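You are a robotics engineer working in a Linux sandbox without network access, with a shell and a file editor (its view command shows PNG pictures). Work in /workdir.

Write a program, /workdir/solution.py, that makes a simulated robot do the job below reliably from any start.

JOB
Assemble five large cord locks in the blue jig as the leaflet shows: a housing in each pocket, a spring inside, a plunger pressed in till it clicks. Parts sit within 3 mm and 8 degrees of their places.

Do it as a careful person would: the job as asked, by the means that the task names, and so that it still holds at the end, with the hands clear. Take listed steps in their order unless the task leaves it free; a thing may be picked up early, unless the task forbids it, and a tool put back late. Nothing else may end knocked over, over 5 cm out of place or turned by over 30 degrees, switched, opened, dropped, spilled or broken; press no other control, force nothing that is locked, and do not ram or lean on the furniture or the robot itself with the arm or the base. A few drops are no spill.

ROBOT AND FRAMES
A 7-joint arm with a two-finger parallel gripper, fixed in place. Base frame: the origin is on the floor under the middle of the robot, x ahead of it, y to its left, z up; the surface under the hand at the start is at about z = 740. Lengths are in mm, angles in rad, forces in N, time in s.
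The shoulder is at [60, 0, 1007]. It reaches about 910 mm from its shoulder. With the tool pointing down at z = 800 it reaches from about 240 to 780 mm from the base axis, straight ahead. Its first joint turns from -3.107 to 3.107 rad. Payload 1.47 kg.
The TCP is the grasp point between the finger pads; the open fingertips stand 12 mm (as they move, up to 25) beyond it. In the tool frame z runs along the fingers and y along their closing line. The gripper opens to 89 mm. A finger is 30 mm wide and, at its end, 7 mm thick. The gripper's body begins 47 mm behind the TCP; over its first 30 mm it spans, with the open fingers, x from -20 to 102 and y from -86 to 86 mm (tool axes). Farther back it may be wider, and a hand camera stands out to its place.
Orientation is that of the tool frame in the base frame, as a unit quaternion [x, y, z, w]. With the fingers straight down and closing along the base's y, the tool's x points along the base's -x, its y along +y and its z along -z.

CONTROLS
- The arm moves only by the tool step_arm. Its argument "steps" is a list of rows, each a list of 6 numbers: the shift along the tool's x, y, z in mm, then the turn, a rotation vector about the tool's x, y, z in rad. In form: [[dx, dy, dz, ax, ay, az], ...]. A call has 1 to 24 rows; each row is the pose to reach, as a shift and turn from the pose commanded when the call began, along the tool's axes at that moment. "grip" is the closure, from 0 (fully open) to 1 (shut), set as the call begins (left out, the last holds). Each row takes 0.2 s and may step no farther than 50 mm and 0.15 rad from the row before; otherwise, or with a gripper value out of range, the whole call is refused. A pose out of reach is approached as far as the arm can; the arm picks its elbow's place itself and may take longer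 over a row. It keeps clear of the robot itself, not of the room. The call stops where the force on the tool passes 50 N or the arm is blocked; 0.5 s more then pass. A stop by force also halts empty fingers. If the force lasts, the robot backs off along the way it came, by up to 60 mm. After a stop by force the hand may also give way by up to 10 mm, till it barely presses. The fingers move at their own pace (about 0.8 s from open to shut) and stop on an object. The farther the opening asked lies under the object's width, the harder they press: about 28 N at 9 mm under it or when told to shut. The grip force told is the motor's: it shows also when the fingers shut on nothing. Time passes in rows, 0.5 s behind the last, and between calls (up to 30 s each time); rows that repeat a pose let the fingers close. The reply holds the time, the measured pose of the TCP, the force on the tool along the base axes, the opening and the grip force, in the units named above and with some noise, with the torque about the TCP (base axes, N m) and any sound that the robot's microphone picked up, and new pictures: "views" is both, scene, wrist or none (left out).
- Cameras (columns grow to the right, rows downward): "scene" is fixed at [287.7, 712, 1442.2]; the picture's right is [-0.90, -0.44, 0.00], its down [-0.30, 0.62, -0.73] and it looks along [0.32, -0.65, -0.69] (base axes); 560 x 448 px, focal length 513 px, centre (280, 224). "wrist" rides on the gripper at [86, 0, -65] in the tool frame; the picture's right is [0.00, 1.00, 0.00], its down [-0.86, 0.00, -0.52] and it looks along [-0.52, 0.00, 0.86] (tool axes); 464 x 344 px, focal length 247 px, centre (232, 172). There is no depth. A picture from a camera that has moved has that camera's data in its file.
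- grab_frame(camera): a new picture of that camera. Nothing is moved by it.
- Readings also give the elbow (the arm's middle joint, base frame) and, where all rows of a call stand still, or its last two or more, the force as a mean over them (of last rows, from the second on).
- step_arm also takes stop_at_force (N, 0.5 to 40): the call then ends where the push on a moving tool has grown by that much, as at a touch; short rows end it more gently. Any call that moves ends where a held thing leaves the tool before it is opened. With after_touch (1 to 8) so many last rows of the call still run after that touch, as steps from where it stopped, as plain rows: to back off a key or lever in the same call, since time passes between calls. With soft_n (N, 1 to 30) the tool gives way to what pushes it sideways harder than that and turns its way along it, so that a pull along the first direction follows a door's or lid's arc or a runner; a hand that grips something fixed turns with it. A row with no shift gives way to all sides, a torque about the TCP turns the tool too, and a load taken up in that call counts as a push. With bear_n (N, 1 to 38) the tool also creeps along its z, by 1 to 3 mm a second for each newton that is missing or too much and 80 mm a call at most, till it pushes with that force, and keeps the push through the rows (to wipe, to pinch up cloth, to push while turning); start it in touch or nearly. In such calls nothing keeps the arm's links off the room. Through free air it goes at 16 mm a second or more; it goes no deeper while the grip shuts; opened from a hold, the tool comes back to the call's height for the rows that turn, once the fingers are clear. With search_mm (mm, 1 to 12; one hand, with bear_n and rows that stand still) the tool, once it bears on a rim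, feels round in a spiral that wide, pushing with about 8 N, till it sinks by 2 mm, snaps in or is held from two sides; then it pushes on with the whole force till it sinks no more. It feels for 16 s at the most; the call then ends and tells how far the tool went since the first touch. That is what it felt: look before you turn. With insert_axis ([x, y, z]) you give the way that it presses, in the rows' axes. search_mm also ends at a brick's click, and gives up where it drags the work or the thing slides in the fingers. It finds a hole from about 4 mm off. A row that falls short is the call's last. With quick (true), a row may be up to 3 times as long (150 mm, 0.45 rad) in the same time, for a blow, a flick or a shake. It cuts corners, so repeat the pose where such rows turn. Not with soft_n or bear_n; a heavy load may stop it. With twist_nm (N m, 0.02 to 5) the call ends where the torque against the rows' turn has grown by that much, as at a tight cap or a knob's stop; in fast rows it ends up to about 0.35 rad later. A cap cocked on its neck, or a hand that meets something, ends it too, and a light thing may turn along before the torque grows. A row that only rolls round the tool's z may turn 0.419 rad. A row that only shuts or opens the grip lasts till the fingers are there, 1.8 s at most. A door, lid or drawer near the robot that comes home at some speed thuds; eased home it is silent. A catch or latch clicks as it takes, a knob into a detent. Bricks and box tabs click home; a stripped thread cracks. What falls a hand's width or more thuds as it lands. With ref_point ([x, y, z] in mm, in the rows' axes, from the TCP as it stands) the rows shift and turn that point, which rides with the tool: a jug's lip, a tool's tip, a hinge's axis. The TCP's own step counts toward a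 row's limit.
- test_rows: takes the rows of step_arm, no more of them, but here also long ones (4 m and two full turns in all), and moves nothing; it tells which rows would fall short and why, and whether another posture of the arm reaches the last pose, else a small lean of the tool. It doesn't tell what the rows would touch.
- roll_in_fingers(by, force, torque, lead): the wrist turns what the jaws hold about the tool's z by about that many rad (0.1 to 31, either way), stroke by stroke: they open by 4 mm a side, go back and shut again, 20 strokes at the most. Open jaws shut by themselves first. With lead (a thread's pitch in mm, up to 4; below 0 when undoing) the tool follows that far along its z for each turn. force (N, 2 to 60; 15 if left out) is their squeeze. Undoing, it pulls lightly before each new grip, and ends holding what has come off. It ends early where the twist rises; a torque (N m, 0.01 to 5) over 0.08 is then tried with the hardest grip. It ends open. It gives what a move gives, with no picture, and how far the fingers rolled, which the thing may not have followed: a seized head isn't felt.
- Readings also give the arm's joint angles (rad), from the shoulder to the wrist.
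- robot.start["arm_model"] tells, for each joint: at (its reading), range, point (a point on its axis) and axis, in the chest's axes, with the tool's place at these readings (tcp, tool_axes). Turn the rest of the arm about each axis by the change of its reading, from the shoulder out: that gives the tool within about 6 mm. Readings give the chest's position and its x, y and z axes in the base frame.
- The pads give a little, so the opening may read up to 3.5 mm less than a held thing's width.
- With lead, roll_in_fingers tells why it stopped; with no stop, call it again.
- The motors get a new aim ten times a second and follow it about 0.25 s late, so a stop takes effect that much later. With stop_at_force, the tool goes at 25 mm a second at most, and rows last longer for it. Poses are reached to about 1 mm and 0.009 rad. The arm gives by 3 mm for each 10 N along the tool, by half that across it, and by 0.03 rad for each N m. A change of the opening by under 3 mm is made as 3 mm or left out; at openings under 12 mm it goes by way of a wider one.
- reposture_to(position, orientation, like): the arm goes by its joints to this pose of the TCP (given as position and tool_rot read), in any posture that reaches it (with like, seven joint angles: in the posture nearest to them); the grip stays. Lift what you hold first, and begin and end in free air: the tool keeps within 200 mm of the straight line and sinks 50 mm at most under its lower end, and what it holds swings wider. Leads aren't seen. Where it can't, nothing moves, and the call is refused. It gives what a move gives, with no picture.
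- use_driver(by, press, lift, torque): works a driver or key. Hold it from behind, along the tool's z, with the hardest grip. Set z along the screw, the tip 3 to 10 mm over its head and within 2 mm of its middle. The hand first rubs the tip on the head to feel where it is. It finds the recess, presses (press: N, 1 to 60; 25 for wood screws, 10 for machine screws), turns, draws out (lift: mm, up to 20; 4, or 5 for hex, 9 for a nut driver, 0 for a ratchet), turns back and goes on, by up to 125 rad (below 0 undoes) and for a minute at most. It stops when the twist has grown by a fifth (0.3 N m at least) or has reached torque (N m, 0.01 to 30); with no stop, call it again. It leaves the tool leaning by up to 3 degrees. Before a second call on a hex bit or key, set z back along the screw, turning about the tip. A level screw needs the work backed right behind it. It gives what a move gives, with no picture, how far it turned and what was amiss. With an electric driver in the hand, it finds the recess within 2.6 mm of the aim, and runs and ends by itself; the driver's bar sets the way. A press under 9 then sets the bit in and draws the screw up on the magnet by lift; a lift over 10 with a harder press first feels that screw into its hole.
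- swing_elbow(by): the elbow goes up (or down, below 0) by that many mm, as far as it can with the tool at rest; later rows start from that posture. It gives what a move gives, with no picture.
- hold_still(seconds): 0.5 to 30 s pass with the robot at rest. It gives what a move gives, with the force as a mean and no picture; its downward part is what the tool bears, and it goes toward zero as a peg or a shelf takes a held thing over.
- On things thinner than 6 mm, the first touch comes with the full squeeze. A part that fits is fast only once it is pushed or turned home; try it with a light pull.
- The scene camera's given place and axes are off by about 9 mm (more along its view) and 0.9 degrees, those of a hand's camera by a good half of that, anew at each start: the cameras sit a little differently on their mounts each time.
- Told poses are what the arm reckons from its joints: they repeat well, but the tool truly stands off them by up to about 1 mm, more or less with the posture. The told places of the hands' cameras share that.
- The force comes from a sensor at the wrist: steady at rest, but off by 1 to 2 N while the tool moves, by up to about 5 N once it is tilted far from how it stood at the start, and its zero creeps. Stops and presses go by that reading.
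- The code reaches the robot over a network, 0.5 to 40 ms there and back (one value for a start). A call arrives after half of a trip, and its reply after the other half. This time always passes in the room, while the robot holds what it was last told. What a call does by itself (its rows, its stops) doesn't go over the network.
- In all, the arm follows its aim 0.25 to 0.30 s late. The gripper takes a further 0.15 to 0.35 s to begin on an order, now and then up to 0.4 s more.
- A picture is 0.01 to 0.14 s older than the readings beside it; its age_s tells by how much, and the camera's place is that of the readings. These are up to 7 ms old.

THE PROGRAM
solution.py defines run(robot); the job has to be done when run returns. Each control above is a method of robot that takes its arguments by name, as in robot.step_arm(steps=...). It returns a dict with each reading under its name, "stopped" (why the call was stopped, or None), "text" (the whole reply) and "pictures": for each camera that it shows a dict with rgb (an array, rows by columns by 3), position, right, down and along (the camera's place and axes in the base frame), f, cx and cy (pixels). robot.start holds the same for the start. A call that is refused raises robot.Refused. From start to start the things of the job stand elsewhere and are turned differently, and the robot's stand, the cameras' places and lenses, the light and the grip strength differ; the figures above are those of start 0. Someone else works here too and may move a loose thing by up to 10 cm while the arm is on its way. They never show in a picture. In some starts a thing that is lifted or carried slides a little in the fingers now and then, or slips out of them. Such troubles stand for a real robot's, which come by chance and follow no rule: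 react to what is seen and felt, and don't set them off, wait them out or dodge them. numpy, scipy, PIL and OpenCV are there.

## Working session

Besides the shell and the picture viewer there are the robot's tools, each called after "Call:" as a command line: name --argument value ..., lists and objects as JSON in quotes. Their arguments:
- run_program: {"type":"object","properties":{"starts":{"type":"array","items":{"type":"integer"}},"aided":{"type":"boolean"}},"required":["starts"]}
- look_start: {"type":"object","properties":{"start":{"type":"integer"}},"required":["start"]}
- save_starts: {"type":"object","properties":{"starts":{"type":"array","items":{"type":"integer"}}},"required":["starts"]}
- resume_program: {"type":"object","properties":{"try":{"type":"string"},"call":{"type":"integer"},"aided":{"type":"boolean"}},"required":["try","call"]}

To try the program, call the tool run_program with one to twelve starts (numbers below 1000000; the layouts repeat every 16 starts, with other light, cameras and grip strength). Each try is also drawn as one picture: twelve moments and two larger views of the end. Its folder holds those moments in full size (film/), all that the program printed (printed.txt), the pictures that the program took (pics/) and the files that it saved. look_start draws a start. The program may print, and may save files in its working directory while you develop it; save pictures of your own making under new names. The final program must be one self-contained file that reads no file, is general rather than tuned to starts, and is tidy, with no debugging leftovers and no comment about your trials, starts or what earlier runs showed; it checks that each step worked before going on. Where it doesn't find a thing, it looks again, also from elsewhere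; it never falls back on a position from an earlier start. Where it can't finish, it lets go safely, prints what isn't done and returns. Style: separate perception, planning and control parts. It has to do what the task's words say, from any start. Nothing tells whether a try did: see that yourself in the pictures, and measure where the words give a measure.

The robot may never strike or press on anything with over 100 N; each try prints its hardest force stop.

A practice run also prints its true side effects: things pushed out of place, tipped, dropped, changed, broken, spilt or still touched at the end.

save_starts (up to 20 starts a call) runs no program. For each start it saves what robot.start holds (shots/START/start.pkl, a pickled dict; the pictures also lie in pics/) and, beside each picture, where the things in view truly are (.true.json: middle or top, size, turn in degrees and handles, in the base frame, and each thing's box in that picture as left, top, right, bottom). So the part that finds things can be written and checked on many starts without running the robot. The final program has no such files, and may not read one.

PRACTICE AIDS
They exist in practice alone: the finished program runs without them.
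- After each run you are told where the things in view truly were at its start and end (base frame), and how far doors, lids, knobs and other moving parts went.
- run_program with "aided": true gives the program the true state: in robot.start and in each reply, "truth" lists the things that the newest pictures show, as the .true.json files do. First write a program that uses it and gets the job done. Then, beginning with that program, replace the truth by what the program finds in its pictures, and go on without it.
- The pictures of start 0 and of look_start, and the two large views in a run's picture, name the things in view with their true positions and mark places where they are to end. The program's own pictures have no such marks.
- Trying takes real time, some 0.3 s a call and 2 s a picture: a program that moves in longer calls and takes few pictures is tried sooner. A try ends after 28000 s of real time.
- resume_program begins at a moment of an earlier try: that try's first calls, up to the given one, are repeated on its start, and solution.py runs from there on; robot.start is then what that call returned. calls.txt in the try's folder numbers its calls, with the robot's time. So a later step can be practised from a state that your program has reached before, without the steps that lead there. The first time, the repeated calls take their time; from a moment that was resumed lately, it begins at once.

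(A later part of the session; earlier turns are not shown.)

View /workdir/v/m0.png

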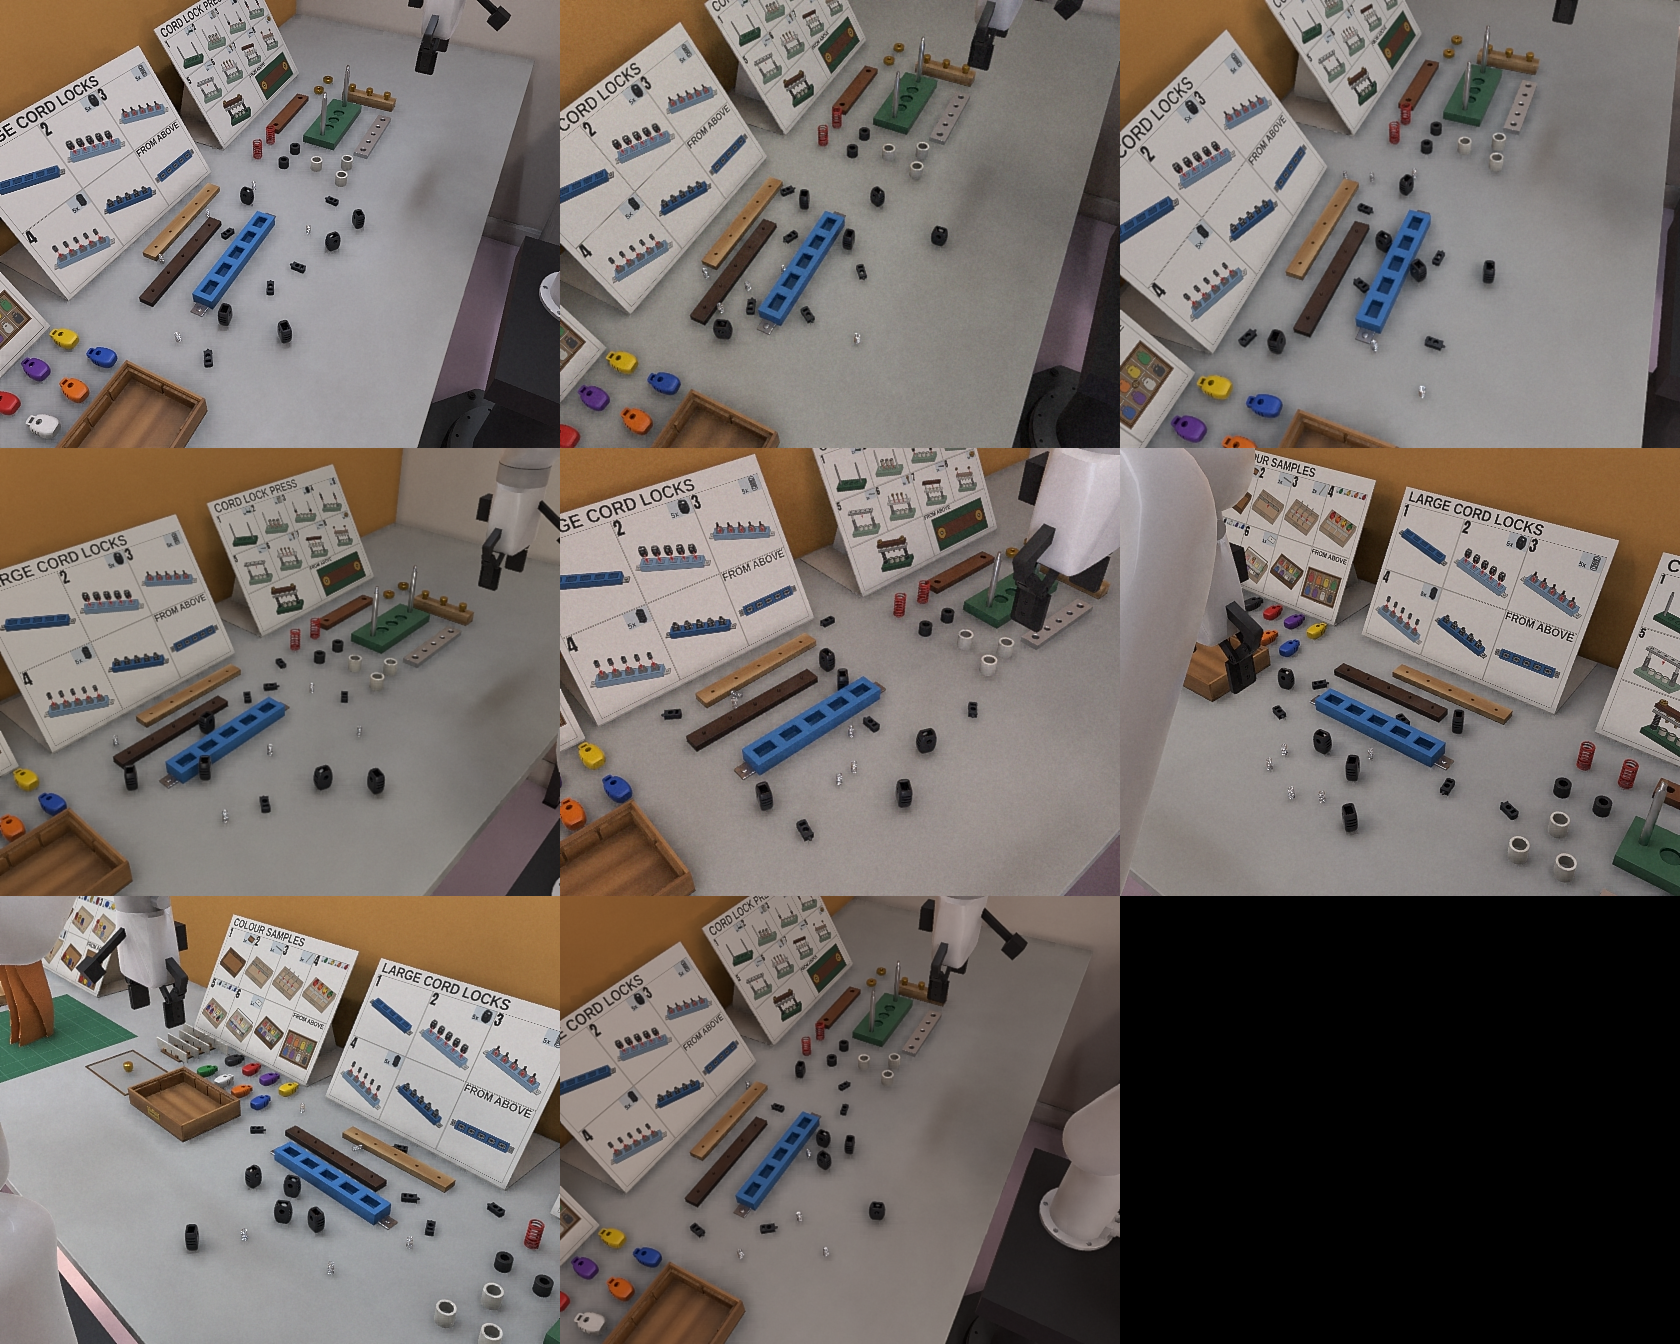

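View /workdir/v/m1.png

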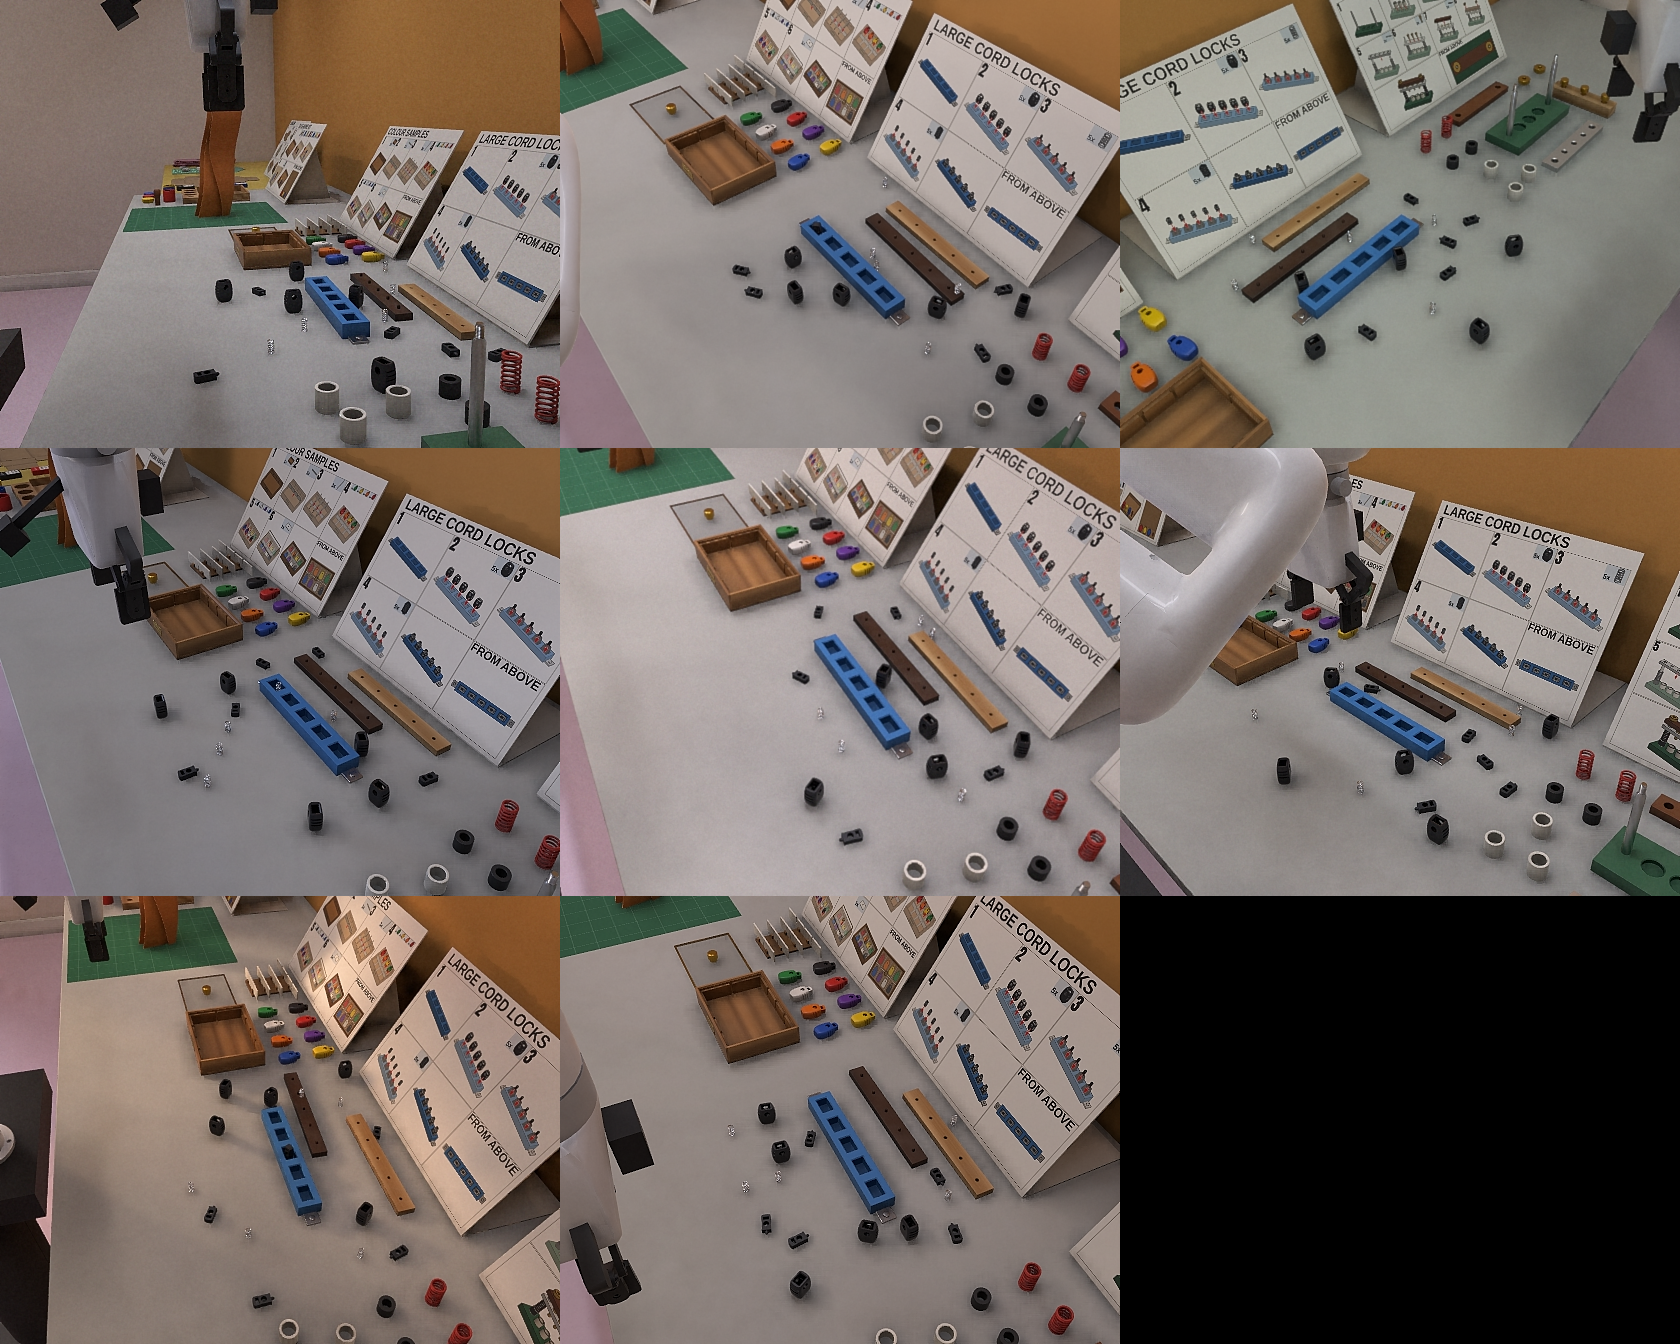

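```bash
cd /workdir; cat > devlib.py <<'E'
import numpy as np, pickle
from scipy.spatial.transform import Rotation as Rot
def Rz(a): return Rot.from_euler('z',a).as_matrix()
def Ry(a): return Rot.from_euler('y',a).as_matrix()
def Rx(a): return Rot.from_euler('x',a).as_matrix()
DOWN=np.diag([-1.,1,-1])
class A:
    def __init__(s,robot): s.r=robot; s.last=robot.start; s.log=[]
    @property
    def p(s): return np.array(s.last['position'],float)
    @property
    def R(s): return Rot.from_quat(s.last['tool_rot']).as_matrix()
    def step(s,**k):
        s.last=s.r.step_arm(**k); 
        if s.last['stopped']: print('STOP',s.last['stopped'])
        return s.last
    def go(s,p,R=None,mm=45,rad=0.14,hold=0,**k):
        R=s.R if R is None else R
        for _ in range(5):
            d=s.R.T@(np.array(p,float)-s.p); w=Rot.from_matrix(s.R.T@R).as_rotvec()
            n=int(max(1,np.ceil(np.linalg.norm(d)/mm),np.ceil(np.linalg.norm(w)/rad)))
            m=min(n,24-hold)
            rows=[list(map(float,np.r_[d,w]*(i+1)/n)) for i in range(m)]
            rows+=[rows[-1]]*hold
            s.step(steps=rows,**k)
            if m==n or s.last['stopped']: break
        return s.last
    def grip(s,g): return s.step(steps=[[0]*6],grip=g)
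    def snap(s,tag='',cam='wrist'):
        r=s.r.grab_frame(camera=cam)
        s.log.append(dict(tag=tag,pic=r['pictures'][cam],p=s.p,R=s.R,opening=s.last['opening'],truth=r.get('truth')))
        return r
    def say(s,t=''):
        l=s.last; print(t,l['time_s'],l['position'],'F',l['force'],'T',l['torque'],'op',l['opening'],l['grasp_force'],l['stopped'],{k:v for k,v in l.items() if 'sound' in k or 'hear' in k})
    def save(s,name='log.pkl'): pickle.dump(s.log,open(name,'wb'))
def look_pose(target,dist,yaw,pitch):
    """tool pose so that camera axis passes through target; pitch = tool tilt about its y"""
    R=Rz(yaw)@DOWN@Ry(pitch)
    ax=R@np.array([-0.516,0,0.8565])
    c=np.array(target,float)-ax*dist
    return c-R@np.array([86,0,-65.]),R
E
cat > solution.py <<'E'
import sys,os
sys.path.insert(0,'/workdir')
print(os.getcwd())
from devlib import *
def run(robot):
    a=A(robot)
    print(robot.start.keys())
    print(robot.start.get('truth'))
    a.go([600,180,1000],DOWN); a.say(); print(a.last['text']); a.snap('over')
    a.go([690,110,960],DOWN@Ry(-0.3)); a.say(); a.snap('leaf1')
    a.go([690,260,960],DOWN@Ry(-0.3)); a.say(); a.snap('leaf2')
    a.go([620,180,860],DOWN); a.say(); a.snap('jig')
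    a.go([620,180,805],DOWN); a.say(); a.snap('jig')
    a.go([520,100,900],DOWN)
    for g in (0.3,0.6,0.8,0.9,1.0):
        a.grip(g); a.say(g); a.snap('grip')
    a.grip(0)
    a.go([492,71,805],Rz(0.9)@DOWN); a.say(); a.snap('h')
    a.go([492,71,805],Rz(0.9-1.57)@DOWN); a.say(); a.snap('h')
    a.go([530,148,805],DOWN); a.go([530,148,775],DOWN); a.say(); a.snap('p')
    a.go([530,148,805],DOWN);a.go([551,52,805],DOWN); a.say(); a.snap('s')
    a.go([551,52,900],DOWN)
    a.save()
E
```

```text
(no output)
```

Call:
run_program --starts '[0]' --aided true

```text
start 0: the program ran to its end; ended at 32 s after 33 calls; force stops 0; side effects: none; picture: runs/002_start0/film.png
truly, at the start (base frame, mm): large housing middle [492.0, 71.0, 758.0], turned 52.0 degrees; large spring middle [754.0, 102.0, 749.0], turned 151.0 degrees; large housing middle [484.0, 295.0, 758.0], turned 137.0 degrees; large spring middle [638.0, 375.0, 749.0], turned 58.0 degrees; large housing middle [588.0, 309.0, 758.0], turned 100.0 degrees; large housing middle [703.0, 27.0, 758.0], turned -2.0 degrees; large spring middle [764.0, 246.0, 749.0], turned 167.0 degrees; large housing middle [470.0, -10.0, 758.0], turned 133.0 degrees; large spring middle [551.0, 52.0, 749.0], turned -86.0 degrees; large plunger middle [575.0, 383.0, 745.0], turned -145.0 degrees; large plunger middle [544.0, -53.0, 745.0], turned -98.0 degrees; large plunger middle [690.0, 128.0, 745.0], turned 165.0 degrees; large plunger middle [553.0, 212.0, 745.0], turned -154.0 degrees; large plunger middle [530.0, 148.0, 745.0], turned -91.0 degrees; press nest middle [560.0, -180.0, 753.0], turned -90.0 degrees; press nest middle [550.0, -120.0, 753.0], turned -90.0 degrees
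truly, at the end (base frame, mm): large housing middle [492.0, 71.0, 758.0], turned 52.0 degrees; large spring middle [754.0, 102.0, 749.0], turned 151.0 degrees; large housing middle [484.0, 295.0, 758.0], turned 137.0 degrees; large spring middle [638.0, 375.0, 749.0], turned 58.0 degrees; large housing middle [588.0, 309.0, 758.0], turned 100.0 degrees; large spring middle [712.0, -19.0, 749.0], turned 68.0 degrees; large housing middle [703.0, 27.0, 758.0], turned -2.0 degrees; large housing middle [470.0, -10.0, 758.0], turned 133.0 degrees; large spring middle [551.0, 52.0, 749.0], turned -86.0 degrees; large plunger middle [575.0, 383.0, 745.0], turned -145.0 degrees; large plunger middle [544.0, -53.0, 745.0], turned -98.0 degrees; large plunger middle [690.0, 128.0, 745.0], turned 165.0 degrees; large plunger middle [553.0, 212.0, 745.0], turned -154.0 degrees; large plunger middle [530.0, 148.0, 745.0], turned -91.0 degrees; press nest middle [550.0, -120.0, 753.0], turned -90.0 degrees; press nest middle [620.0, -145.0, 753.0], turned -90.0 degrees
: 'large plunger', 'centre': [544.0, -53.0, 745.0], 'size': [14.0, 9.0, 31.0], 'yaw': -98.0, 'tilt': 90, 'foot_top_z': [740.0, 749.0]}, {'name': 'large plunger', 'centre': [690.0, 128.0, 745.0], 'size': [14.0, 9.0, 31.0], 'yaw': 165.0, 'tilt': 90, 'foot_top_z': [740.0, 749.0]}, {'name': 'large plunger', 'centre': [553.0, 212.0, 745.0], 'size': [14.0, 9.0, 31.0], 'yaw': -154.0, 'tilt': 90, 'foot_top_z': [740.0, 749.0]}, {'name': 'large plunger', 'centre': [530.0, 148.0, 745.0], 'size': [14.0, 9.0, 31.0], 'yaw': -91.0, 'tilt': 90, 'foot_top_z': [740.0, 749.0]}, {'name': 'press nest', 'centre': [560.0, -180.0, 753.0], 'size': [26.0, 26.0, 26.0], 'yaw': -90.0, 'tilt': 0, 'foot_top_z': [740.0, 766.0]}, {'name': 'press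 nest', 'centre': [550.0, -120.0, 753.0], 'size': [26.0, 26.0, 26.0], 'yaw': -90.0, 'tilt': 0, 'foot_top_z': [740.0, 766.0]}]
 3.5 [600.4, 178.8, 1001.0] F [-0.2, -0.3, 0.0] T [0.04, -0.04, 0.0] op 88.8 0.2 None {}
time_s: 3.5
position: [600.4, 178.8, 1001.0]
tool_rot: [0.0, 1.0, 0.0, 0.0]
force: [-0.2, -0.3, 0.0]
torque: [0.04, -0.04, 0.0]
opening: 88.8
grasp_force: 0.2
joint angles: [-1.908, -0.716, 1.808, 1.489, 0.696, 1.478, 3.037]
elbow: [175.0, 173.0, 1220.2]
joints allow a turn about the tool's z of: [0.175, -6.283]
chest position: [0.0, -0.0, 1006.8]
chest axes: [[1.0, 0.0, 0.0], [0.0, 1.0, 0.0], [0.0, 0.0, 1.0]]
 5.5 [689.7, 112.7, 959.9] F [0.2, -0.3, 0.6] T [0.06, 0.02, 0.02] op 88.8 0.1 None {}
 7.7 [690.1, 257.0, 959.4] F [0.0, 0.0, 0.3] T [0.0, 0.01, 0.01] op 88.8 0.1 None {}
 10.0 [619.6, 182.4, 860.0] F [-0.1, -0.1, 0.3] T [0.03, -0.01, -0.01] op 88.8 0.1 None {}
 11.0 [620.7, 179.1, 805.0] F [-0.1, -0.1, 0.1] T [0.0, -0.03, 0.0] op 88.8 0.0 None {}
0.3 13.8 [519.3, 100.6, 899.2] F [0.1, -0.1, 0.0] T [0.01, 0.01, -0.01] op 61.9 0.0 None {}
0.6 15.2 [519.3, 100.5, 899.2] F [0.0, -0.1, 0.0] T [0.01, 0.0, 0.0] op 36.1 0.1 None {}
0.8 16.4 [519.3, 100.6, 899.2] F [0.0, -0.1, 0.0] T [0.0, 0.01, 0.0] op 17.9 0.0 None {}
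0.9 17.4 [519.3, 100.5, 899.2] F [-0.1, 0.0, 0.0] T [0.0, -0.01, 0.0] op 8.1 0.0 None {}
1.0 18.7 [519.3, 100.5, 899.2] F [0.0, -0.1, 0.0] T [0.01, 0.0, 0.0] op 0.0 22.2 None {}
 22.5 [491.6, 71.2, 805.8] F [-0.1, -0.1, 0.4] T [0.01, -0.01, 0.0] op 88.8 0.1 None {}
 26.3 [490.4, 70.3, 803.9] F [0.1, 0.1, 0.2] T [-0.01, 0.02, 0.0] op 88.8 0.0 None {}
 28.8 [530.2, 148.9, 774.9] F [-0.1, -0.1, 0.4] T [0.01, -0.02, 0.0] op 88.8 0.0 None {}
 30.8 [551.8, 53.0, 805.9] F [0.1, -0.2, 0.3] T [0.01, 0.0, -0.01] op 88.8 0.1 None {}
```

```bash
cd /workdir; ls -R runs/002_start0 | head -60; head -c 400 runs/002_start0/printed.txt; cat > mont.py <<'E'
import sys,cv2,numpy as np
def mont(ims,cols,sc=1,out='v/a.png'):
    ims=[cv2.resize(i,None,fx=sc,fy=sc,interpolation=cv2.INTER_CUBIC) if sc!=1 else i for i in ims]
    h=max(i.shape[0] for i in ims); w=max(i.shape[1] for i in ims)
    ims=[cv2.copyMakeBorder(i,0,h-i.shape[0],0,w-i.shape[1],cv2.BORDER_CONSTANT) for i in ims]
    while len(ims)%cols: ims.append(np.zeros_like(ims[0]))
    cv2.imwrite(out,np.vstack([np.hstack(ims[r:r+cols]) for r in range(0,len(ims),cols)]))
def gam(i,g=0.6): return (255*(i/255.)**g).astype(np.uint8)
if __name__=='__main__':
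    mont([cv2.imread(f) for f in sys.argv[3:]],int(sys.argv[1]),float(sys.argv[2]))
E
```

```text
runs/002_start0:
calls.txt
film
film.png
log.pkl
pics
printed.txt
solution.py

runs/002_start0/film:
00_0s.png
01_5s.png
02_5s.png
03_11s.png
04_11s.png
05_16s.png
06_16s.png
07_22s.png
08_22s.png
09_28s.png
10_28s.png
11_32s.png

runs/002_start0/pics:
000_scene.json
000_scene.png
000_wrist.json
000_wrist.png
002_wrist.json
002_wrist.png
005_wrist.json
005_wrist.png
007_wrist.json
007_wrist.png
009_wrist.json
009_wrist.png
012_wrist.json
012_wrist.png
015_wrist.json
015_wrist.png
017_wrist.json
017_wrist.png
020_wrist.json
020_wrist.png
022_wrist.json
022_wrist.png
024_wrist.json
024_wrist.png
028_wrist.json
028_wrist.png
030_wrist.json
030_wrist.png
034_wrist.json
034_wrist.png
037_wrist.json
037_wrist.png
/workdir/runs/002_start0
dict_keys(['stopped', 'text', 'time_s', 'position', 'tool_rot', 'force', 'torque', 'opening', 'grasp_force', 'joint angles', 'elbow', 'chest position', 'chest axes', 'truth', 'pictures', 'arm_model'])
[{'name': 'large housing', 'centre': [492.0, 71.0, 758.0], 'size': [29.0, 18.0, 36.0], 'yaw': 52.0, 'tilt': 0, 'foot_top_z': [740.0, 776.0]}, {'name': 'large spring', 'centre
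```

```bash
cd /workdir; python3 - <<'E'
import cv2
from mont import *
P='runs/002_start0/pics/%03d_wrist.png'
mont([cv2.rotate(cv2.imread(P%i),cv2.ROTATE_180) for i in (5,7,2,9)],2,2,'v/a.png')
mont([gam(cv2.imread(P%i)) for i in (28,30,34,37)],2,2,'v/b.png')
mont([gam(cv2.imread(P%i)) for i in (12,15,17,20,22,24)],3,1.2,'v/c.png')
E
```

```text
(no output)
```

View /workdir/v/a.png

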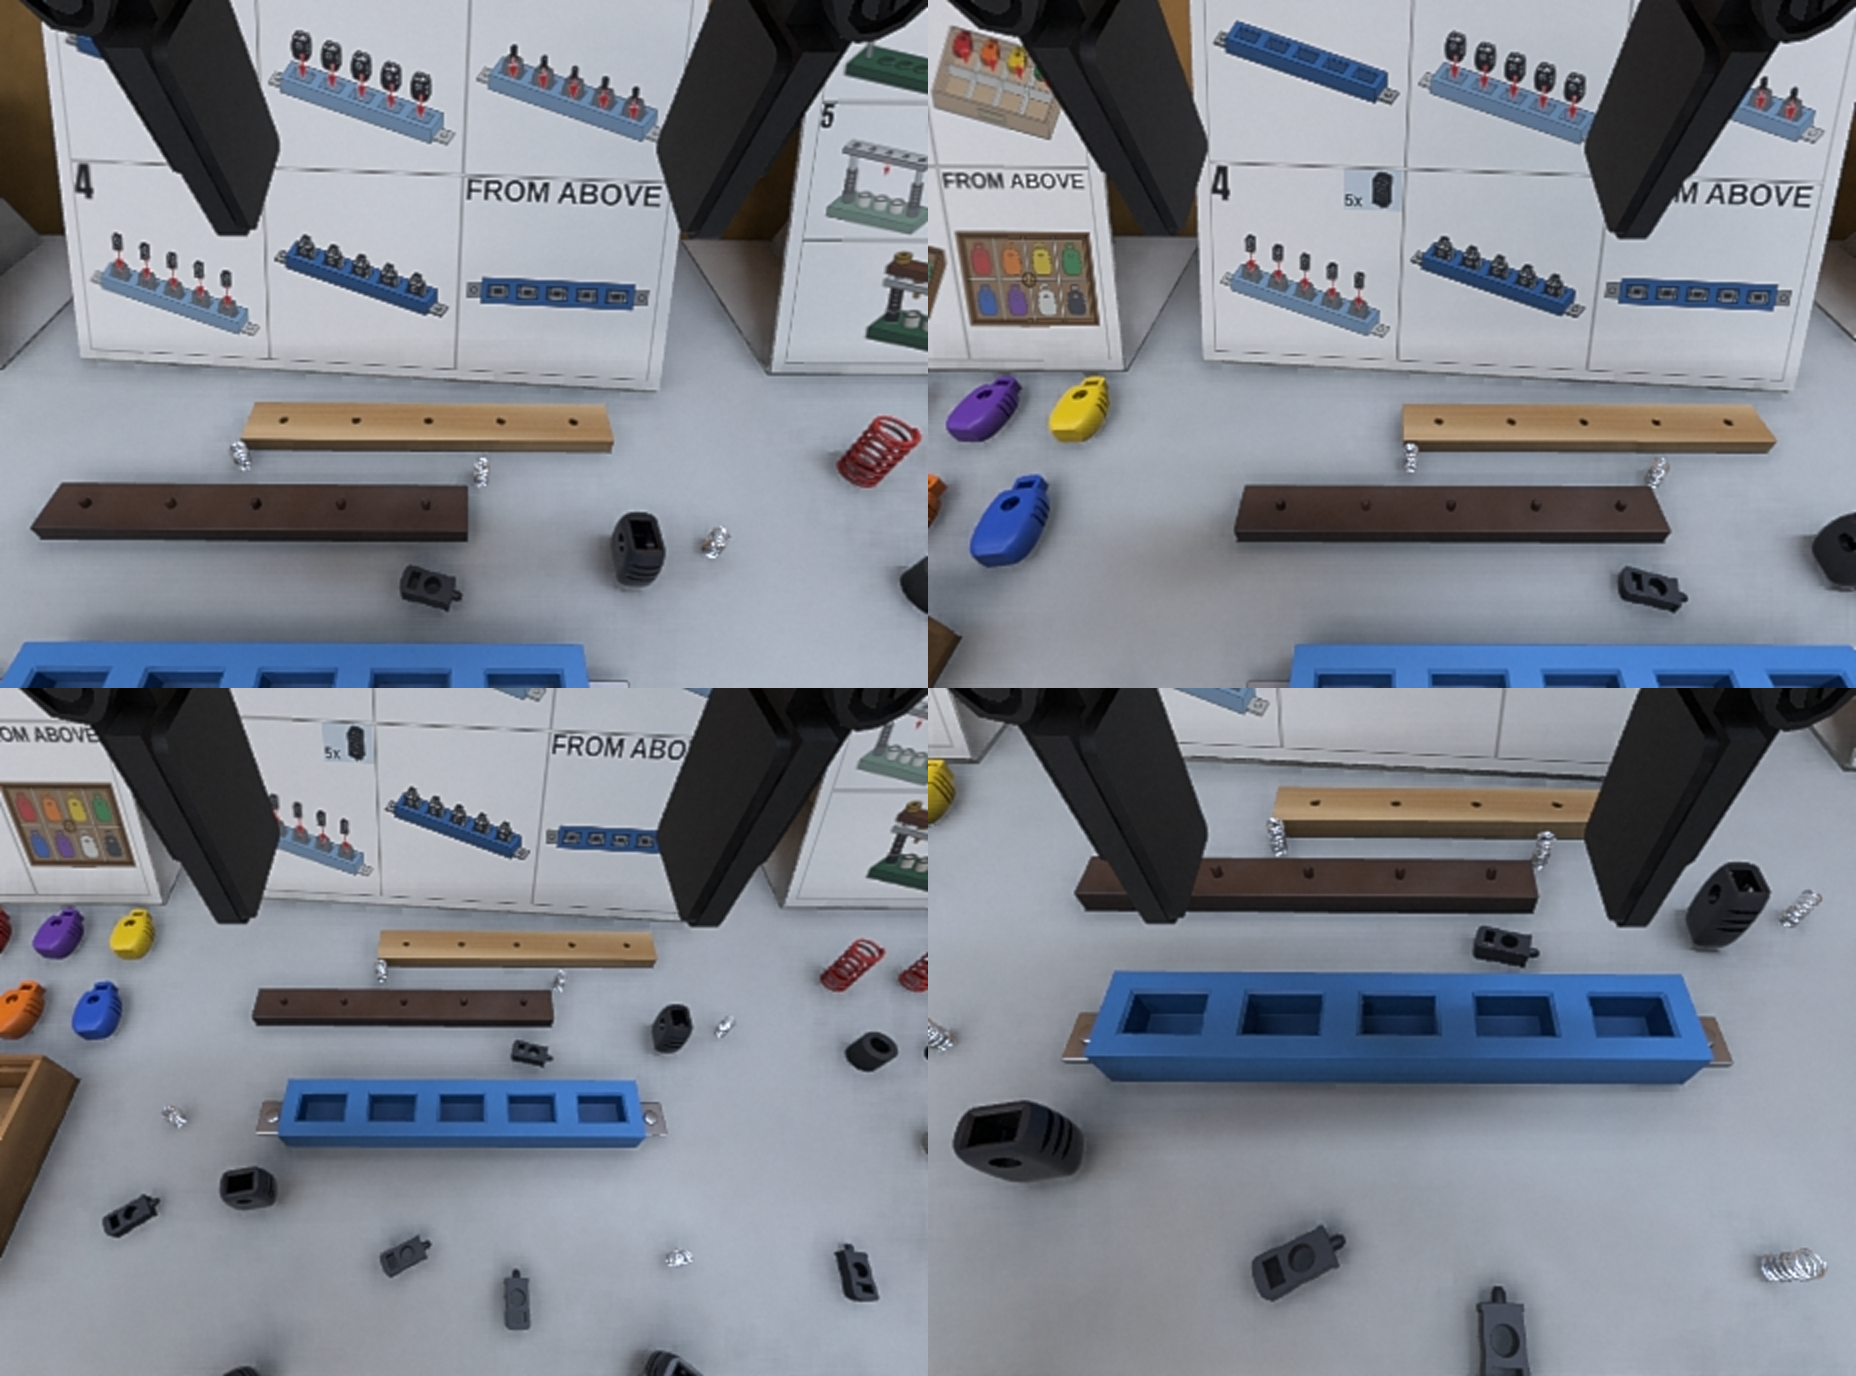

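View /workdir/v/b.png

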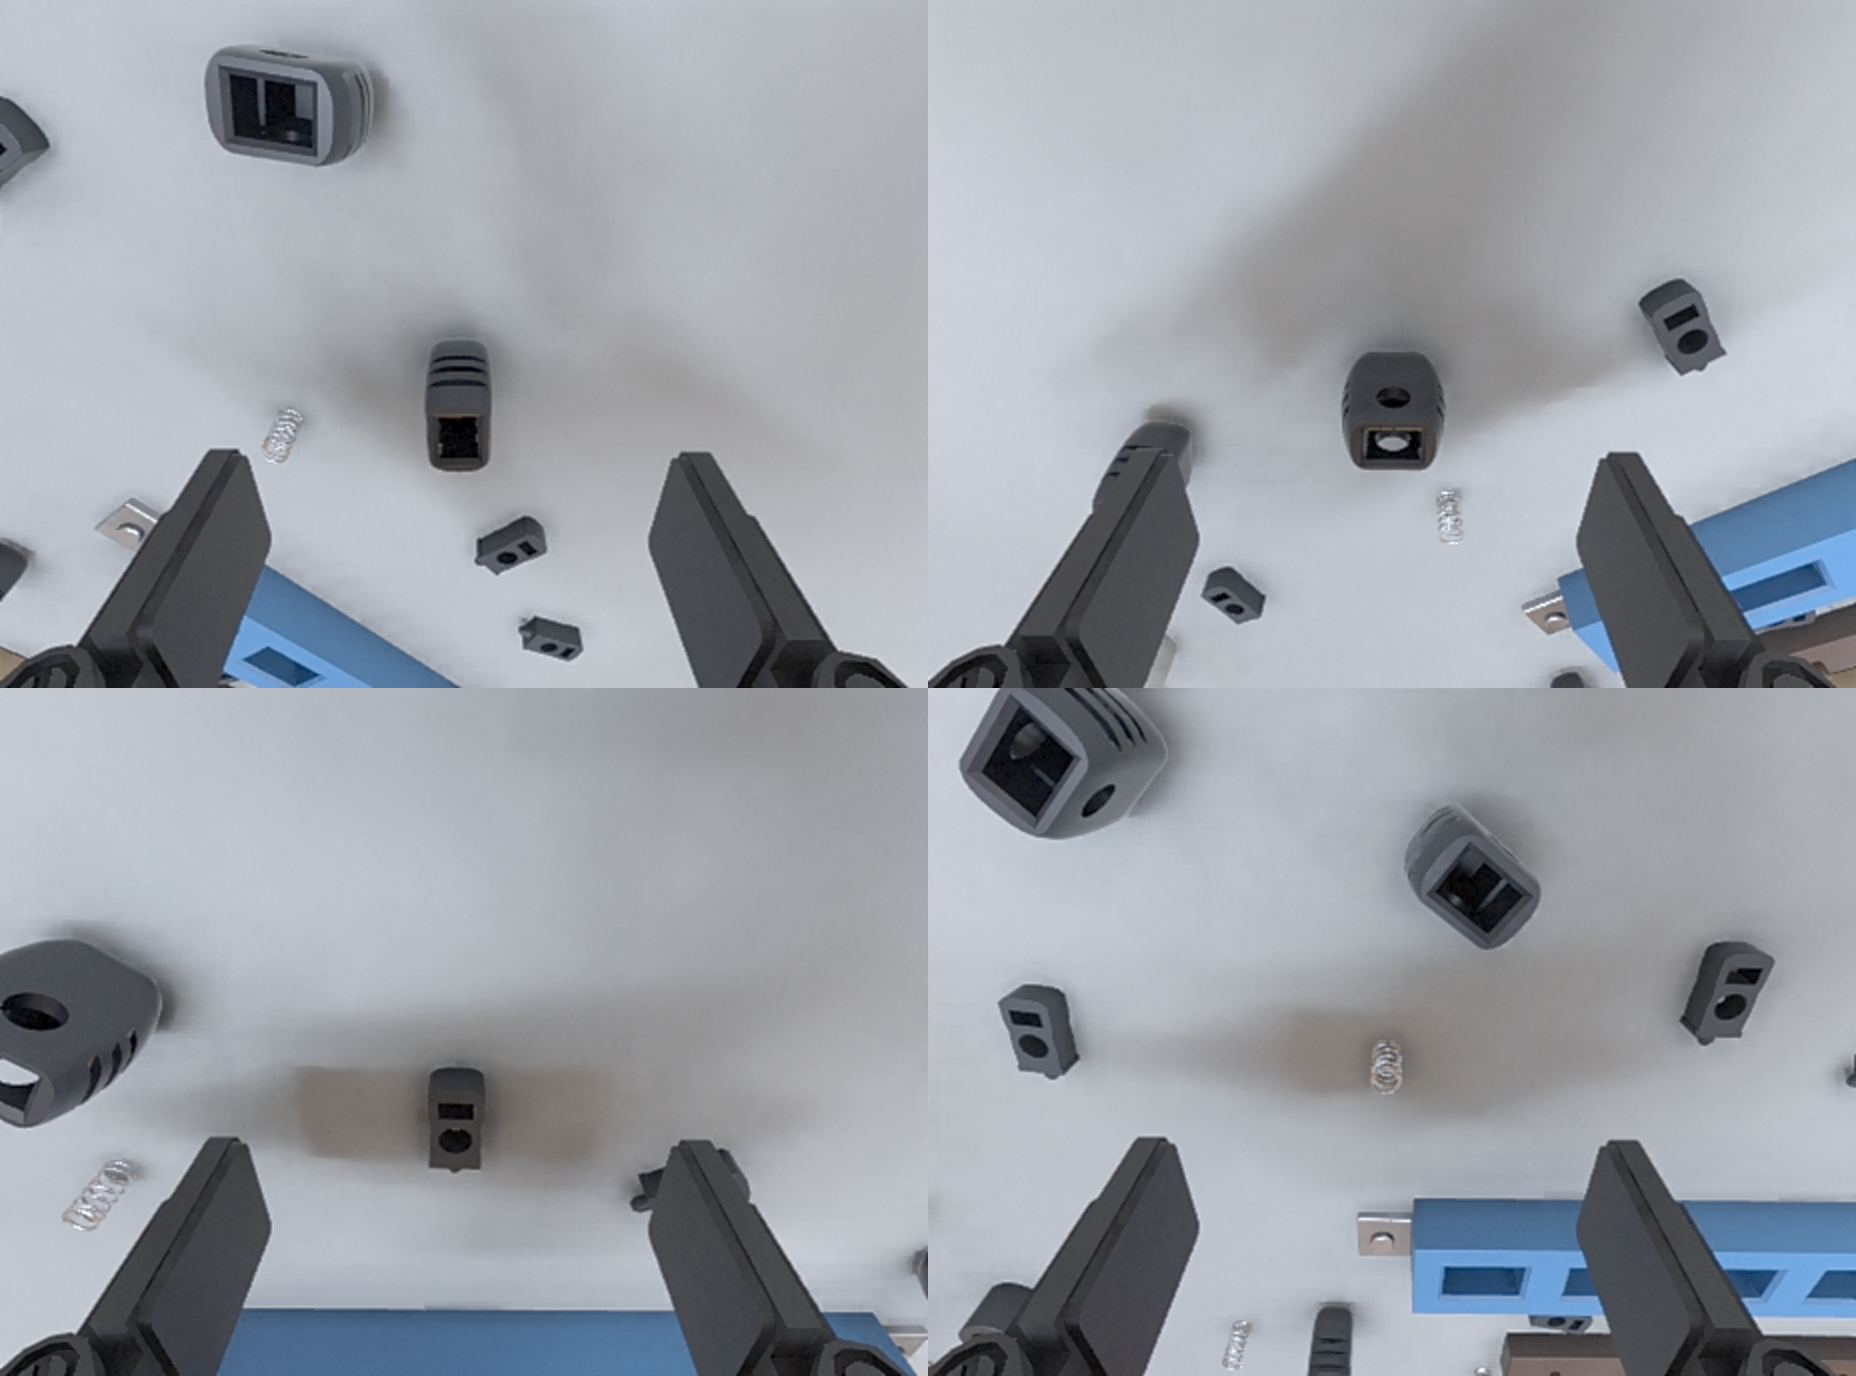

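View /workdir/v/c.png

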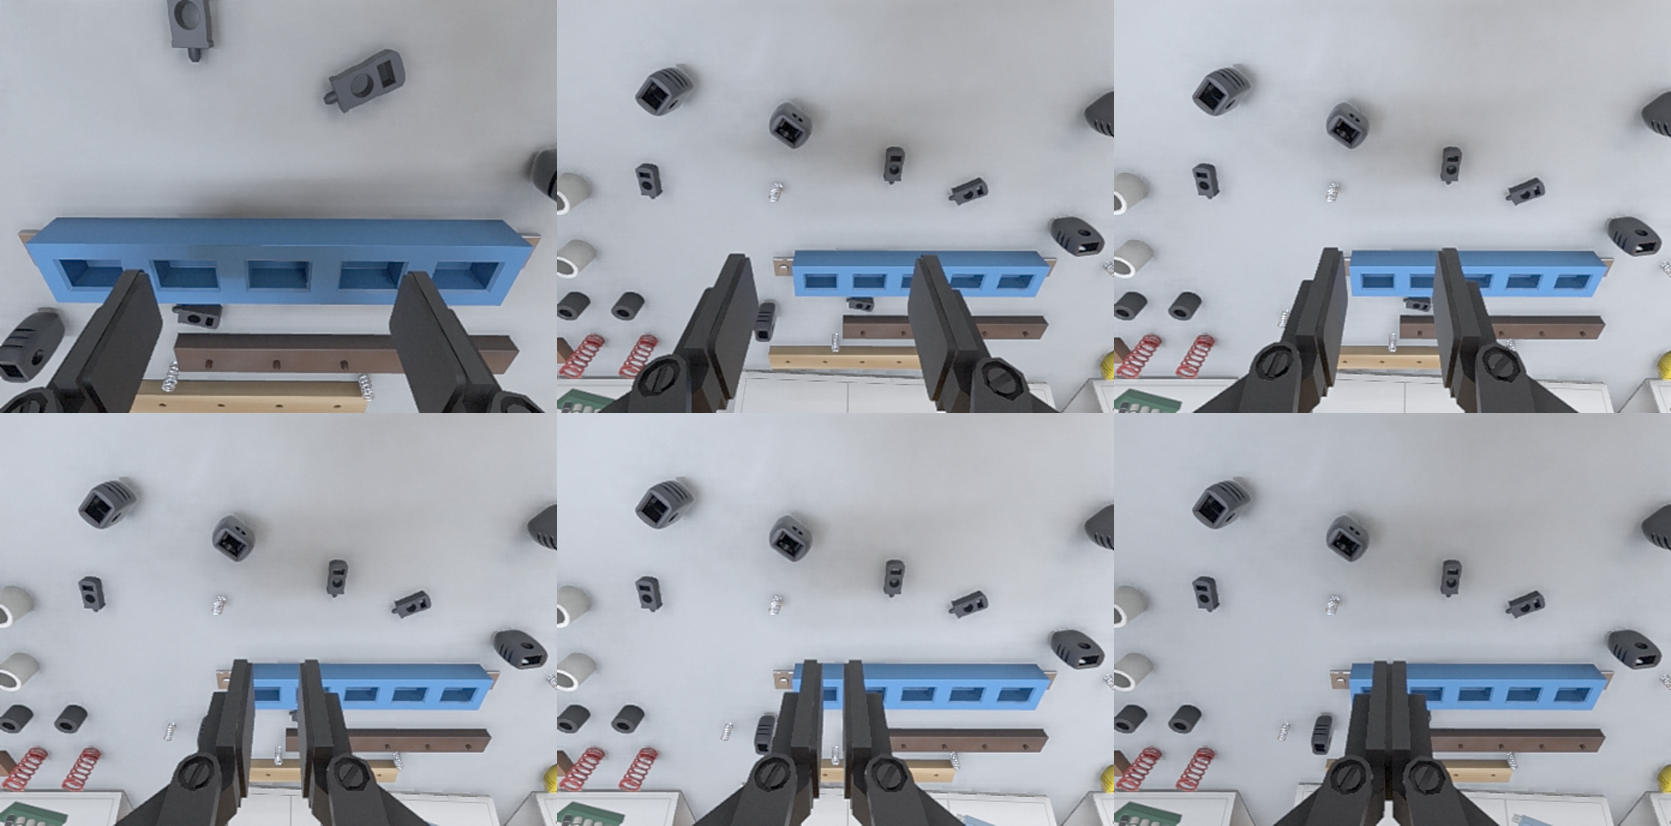

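```bash
cd /workdir; python3 - <<'E'
import cv2,pickle,numpy as np
from mont import *
from scipy.spatial.transform import Rotation as Rot
ims=[]
for i in range(16):
    d=pickle.load(open(f'shots/{i}/start.pkl','rb')); w=d['pictures']['wrist']
    R=Rot.from_quat(d['tool_rot']).as_matrix()
    C=R.T@np.c_[w['right'],w['down'],w['along']]
    C0=np.c_[[0,1,0],[-.8565,0,-.5161],[-.5161,0,.8565]]
    print(i,(R.T@(w['position']-d['position'])).round(1),np.degrees(Rot.from_matrix(C0.T@C).as_rotvec()).round(2),w['f'],d['opening'])
    im=w['rgb'][:,:,::-1]
    ims.append(np.hstack([im[210:290,90:150],im[210:290,315:375]]))
mont(ims,4,3,'v/a.png')
mont([cv2.imread(f'shots/{i}/pics/000_wrist.png') for i in range(16)],4,1,'v/b.png')
E
```

```text
0 [ 85.7   1.5 -65.2] [-0.   -0.06  0.04] 247.4 88.8
1 [ 85.    0.2 -64.9] [-0.11  0.02 -0.13] 247.4 88.8
2 [ 85.1  -0.5 -65.1] [-0.07  0.08  0.05] 247.4 88.8
3 [ 85.    0.2 -65.1] [-0.01  0.05 -0.06] 247.4 88.8
4 [ 85.9   1.5 -65. ] [-0.05 -0.06 -0.03] 247.4 88.9
5 [ 86.1  -1.9 -65.1] [0.07 0.09 0.1 ] 247.4 88.8
6 [ 85.2  -1.2 -65. ] [-0.18  0.01 -0.04] 247.4 88.7
7 [ 87.   -1.2 -64.9] [-0.02  0.09 -0.03] 247.4 88.8
8 [ 87.4   0.8 -64.7] [-0.09  0.01 -0.02] 247.4 88.8
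9 [ 88.3  -0.4 -65.1] [-0.13  0.03 -0.05] 247.4 88.8
10 [ 85.5   0.8 -65.3] [-0.05  0.12 -0.06] 247.4 88.8
11 [ 85.7   1.5 -65.2] [-0.04  0.02  0.04] 247.4 88.9
12 [ 85.    0.  -60.1] [-0.07  0.07  0.05] 247.4 88.8
13 [ 86.2   1.5 -65. ] [-0.09 -0.01  0.  ] 247.4 88.8
14 [ 85.    0.9 -65.3] [ 0.   -0.11 -0.01] 247.4 88.8
15 [ 87.9   0.1 -64.8] [-0.04  0.05 -0.  ] 247.4 88.7
```

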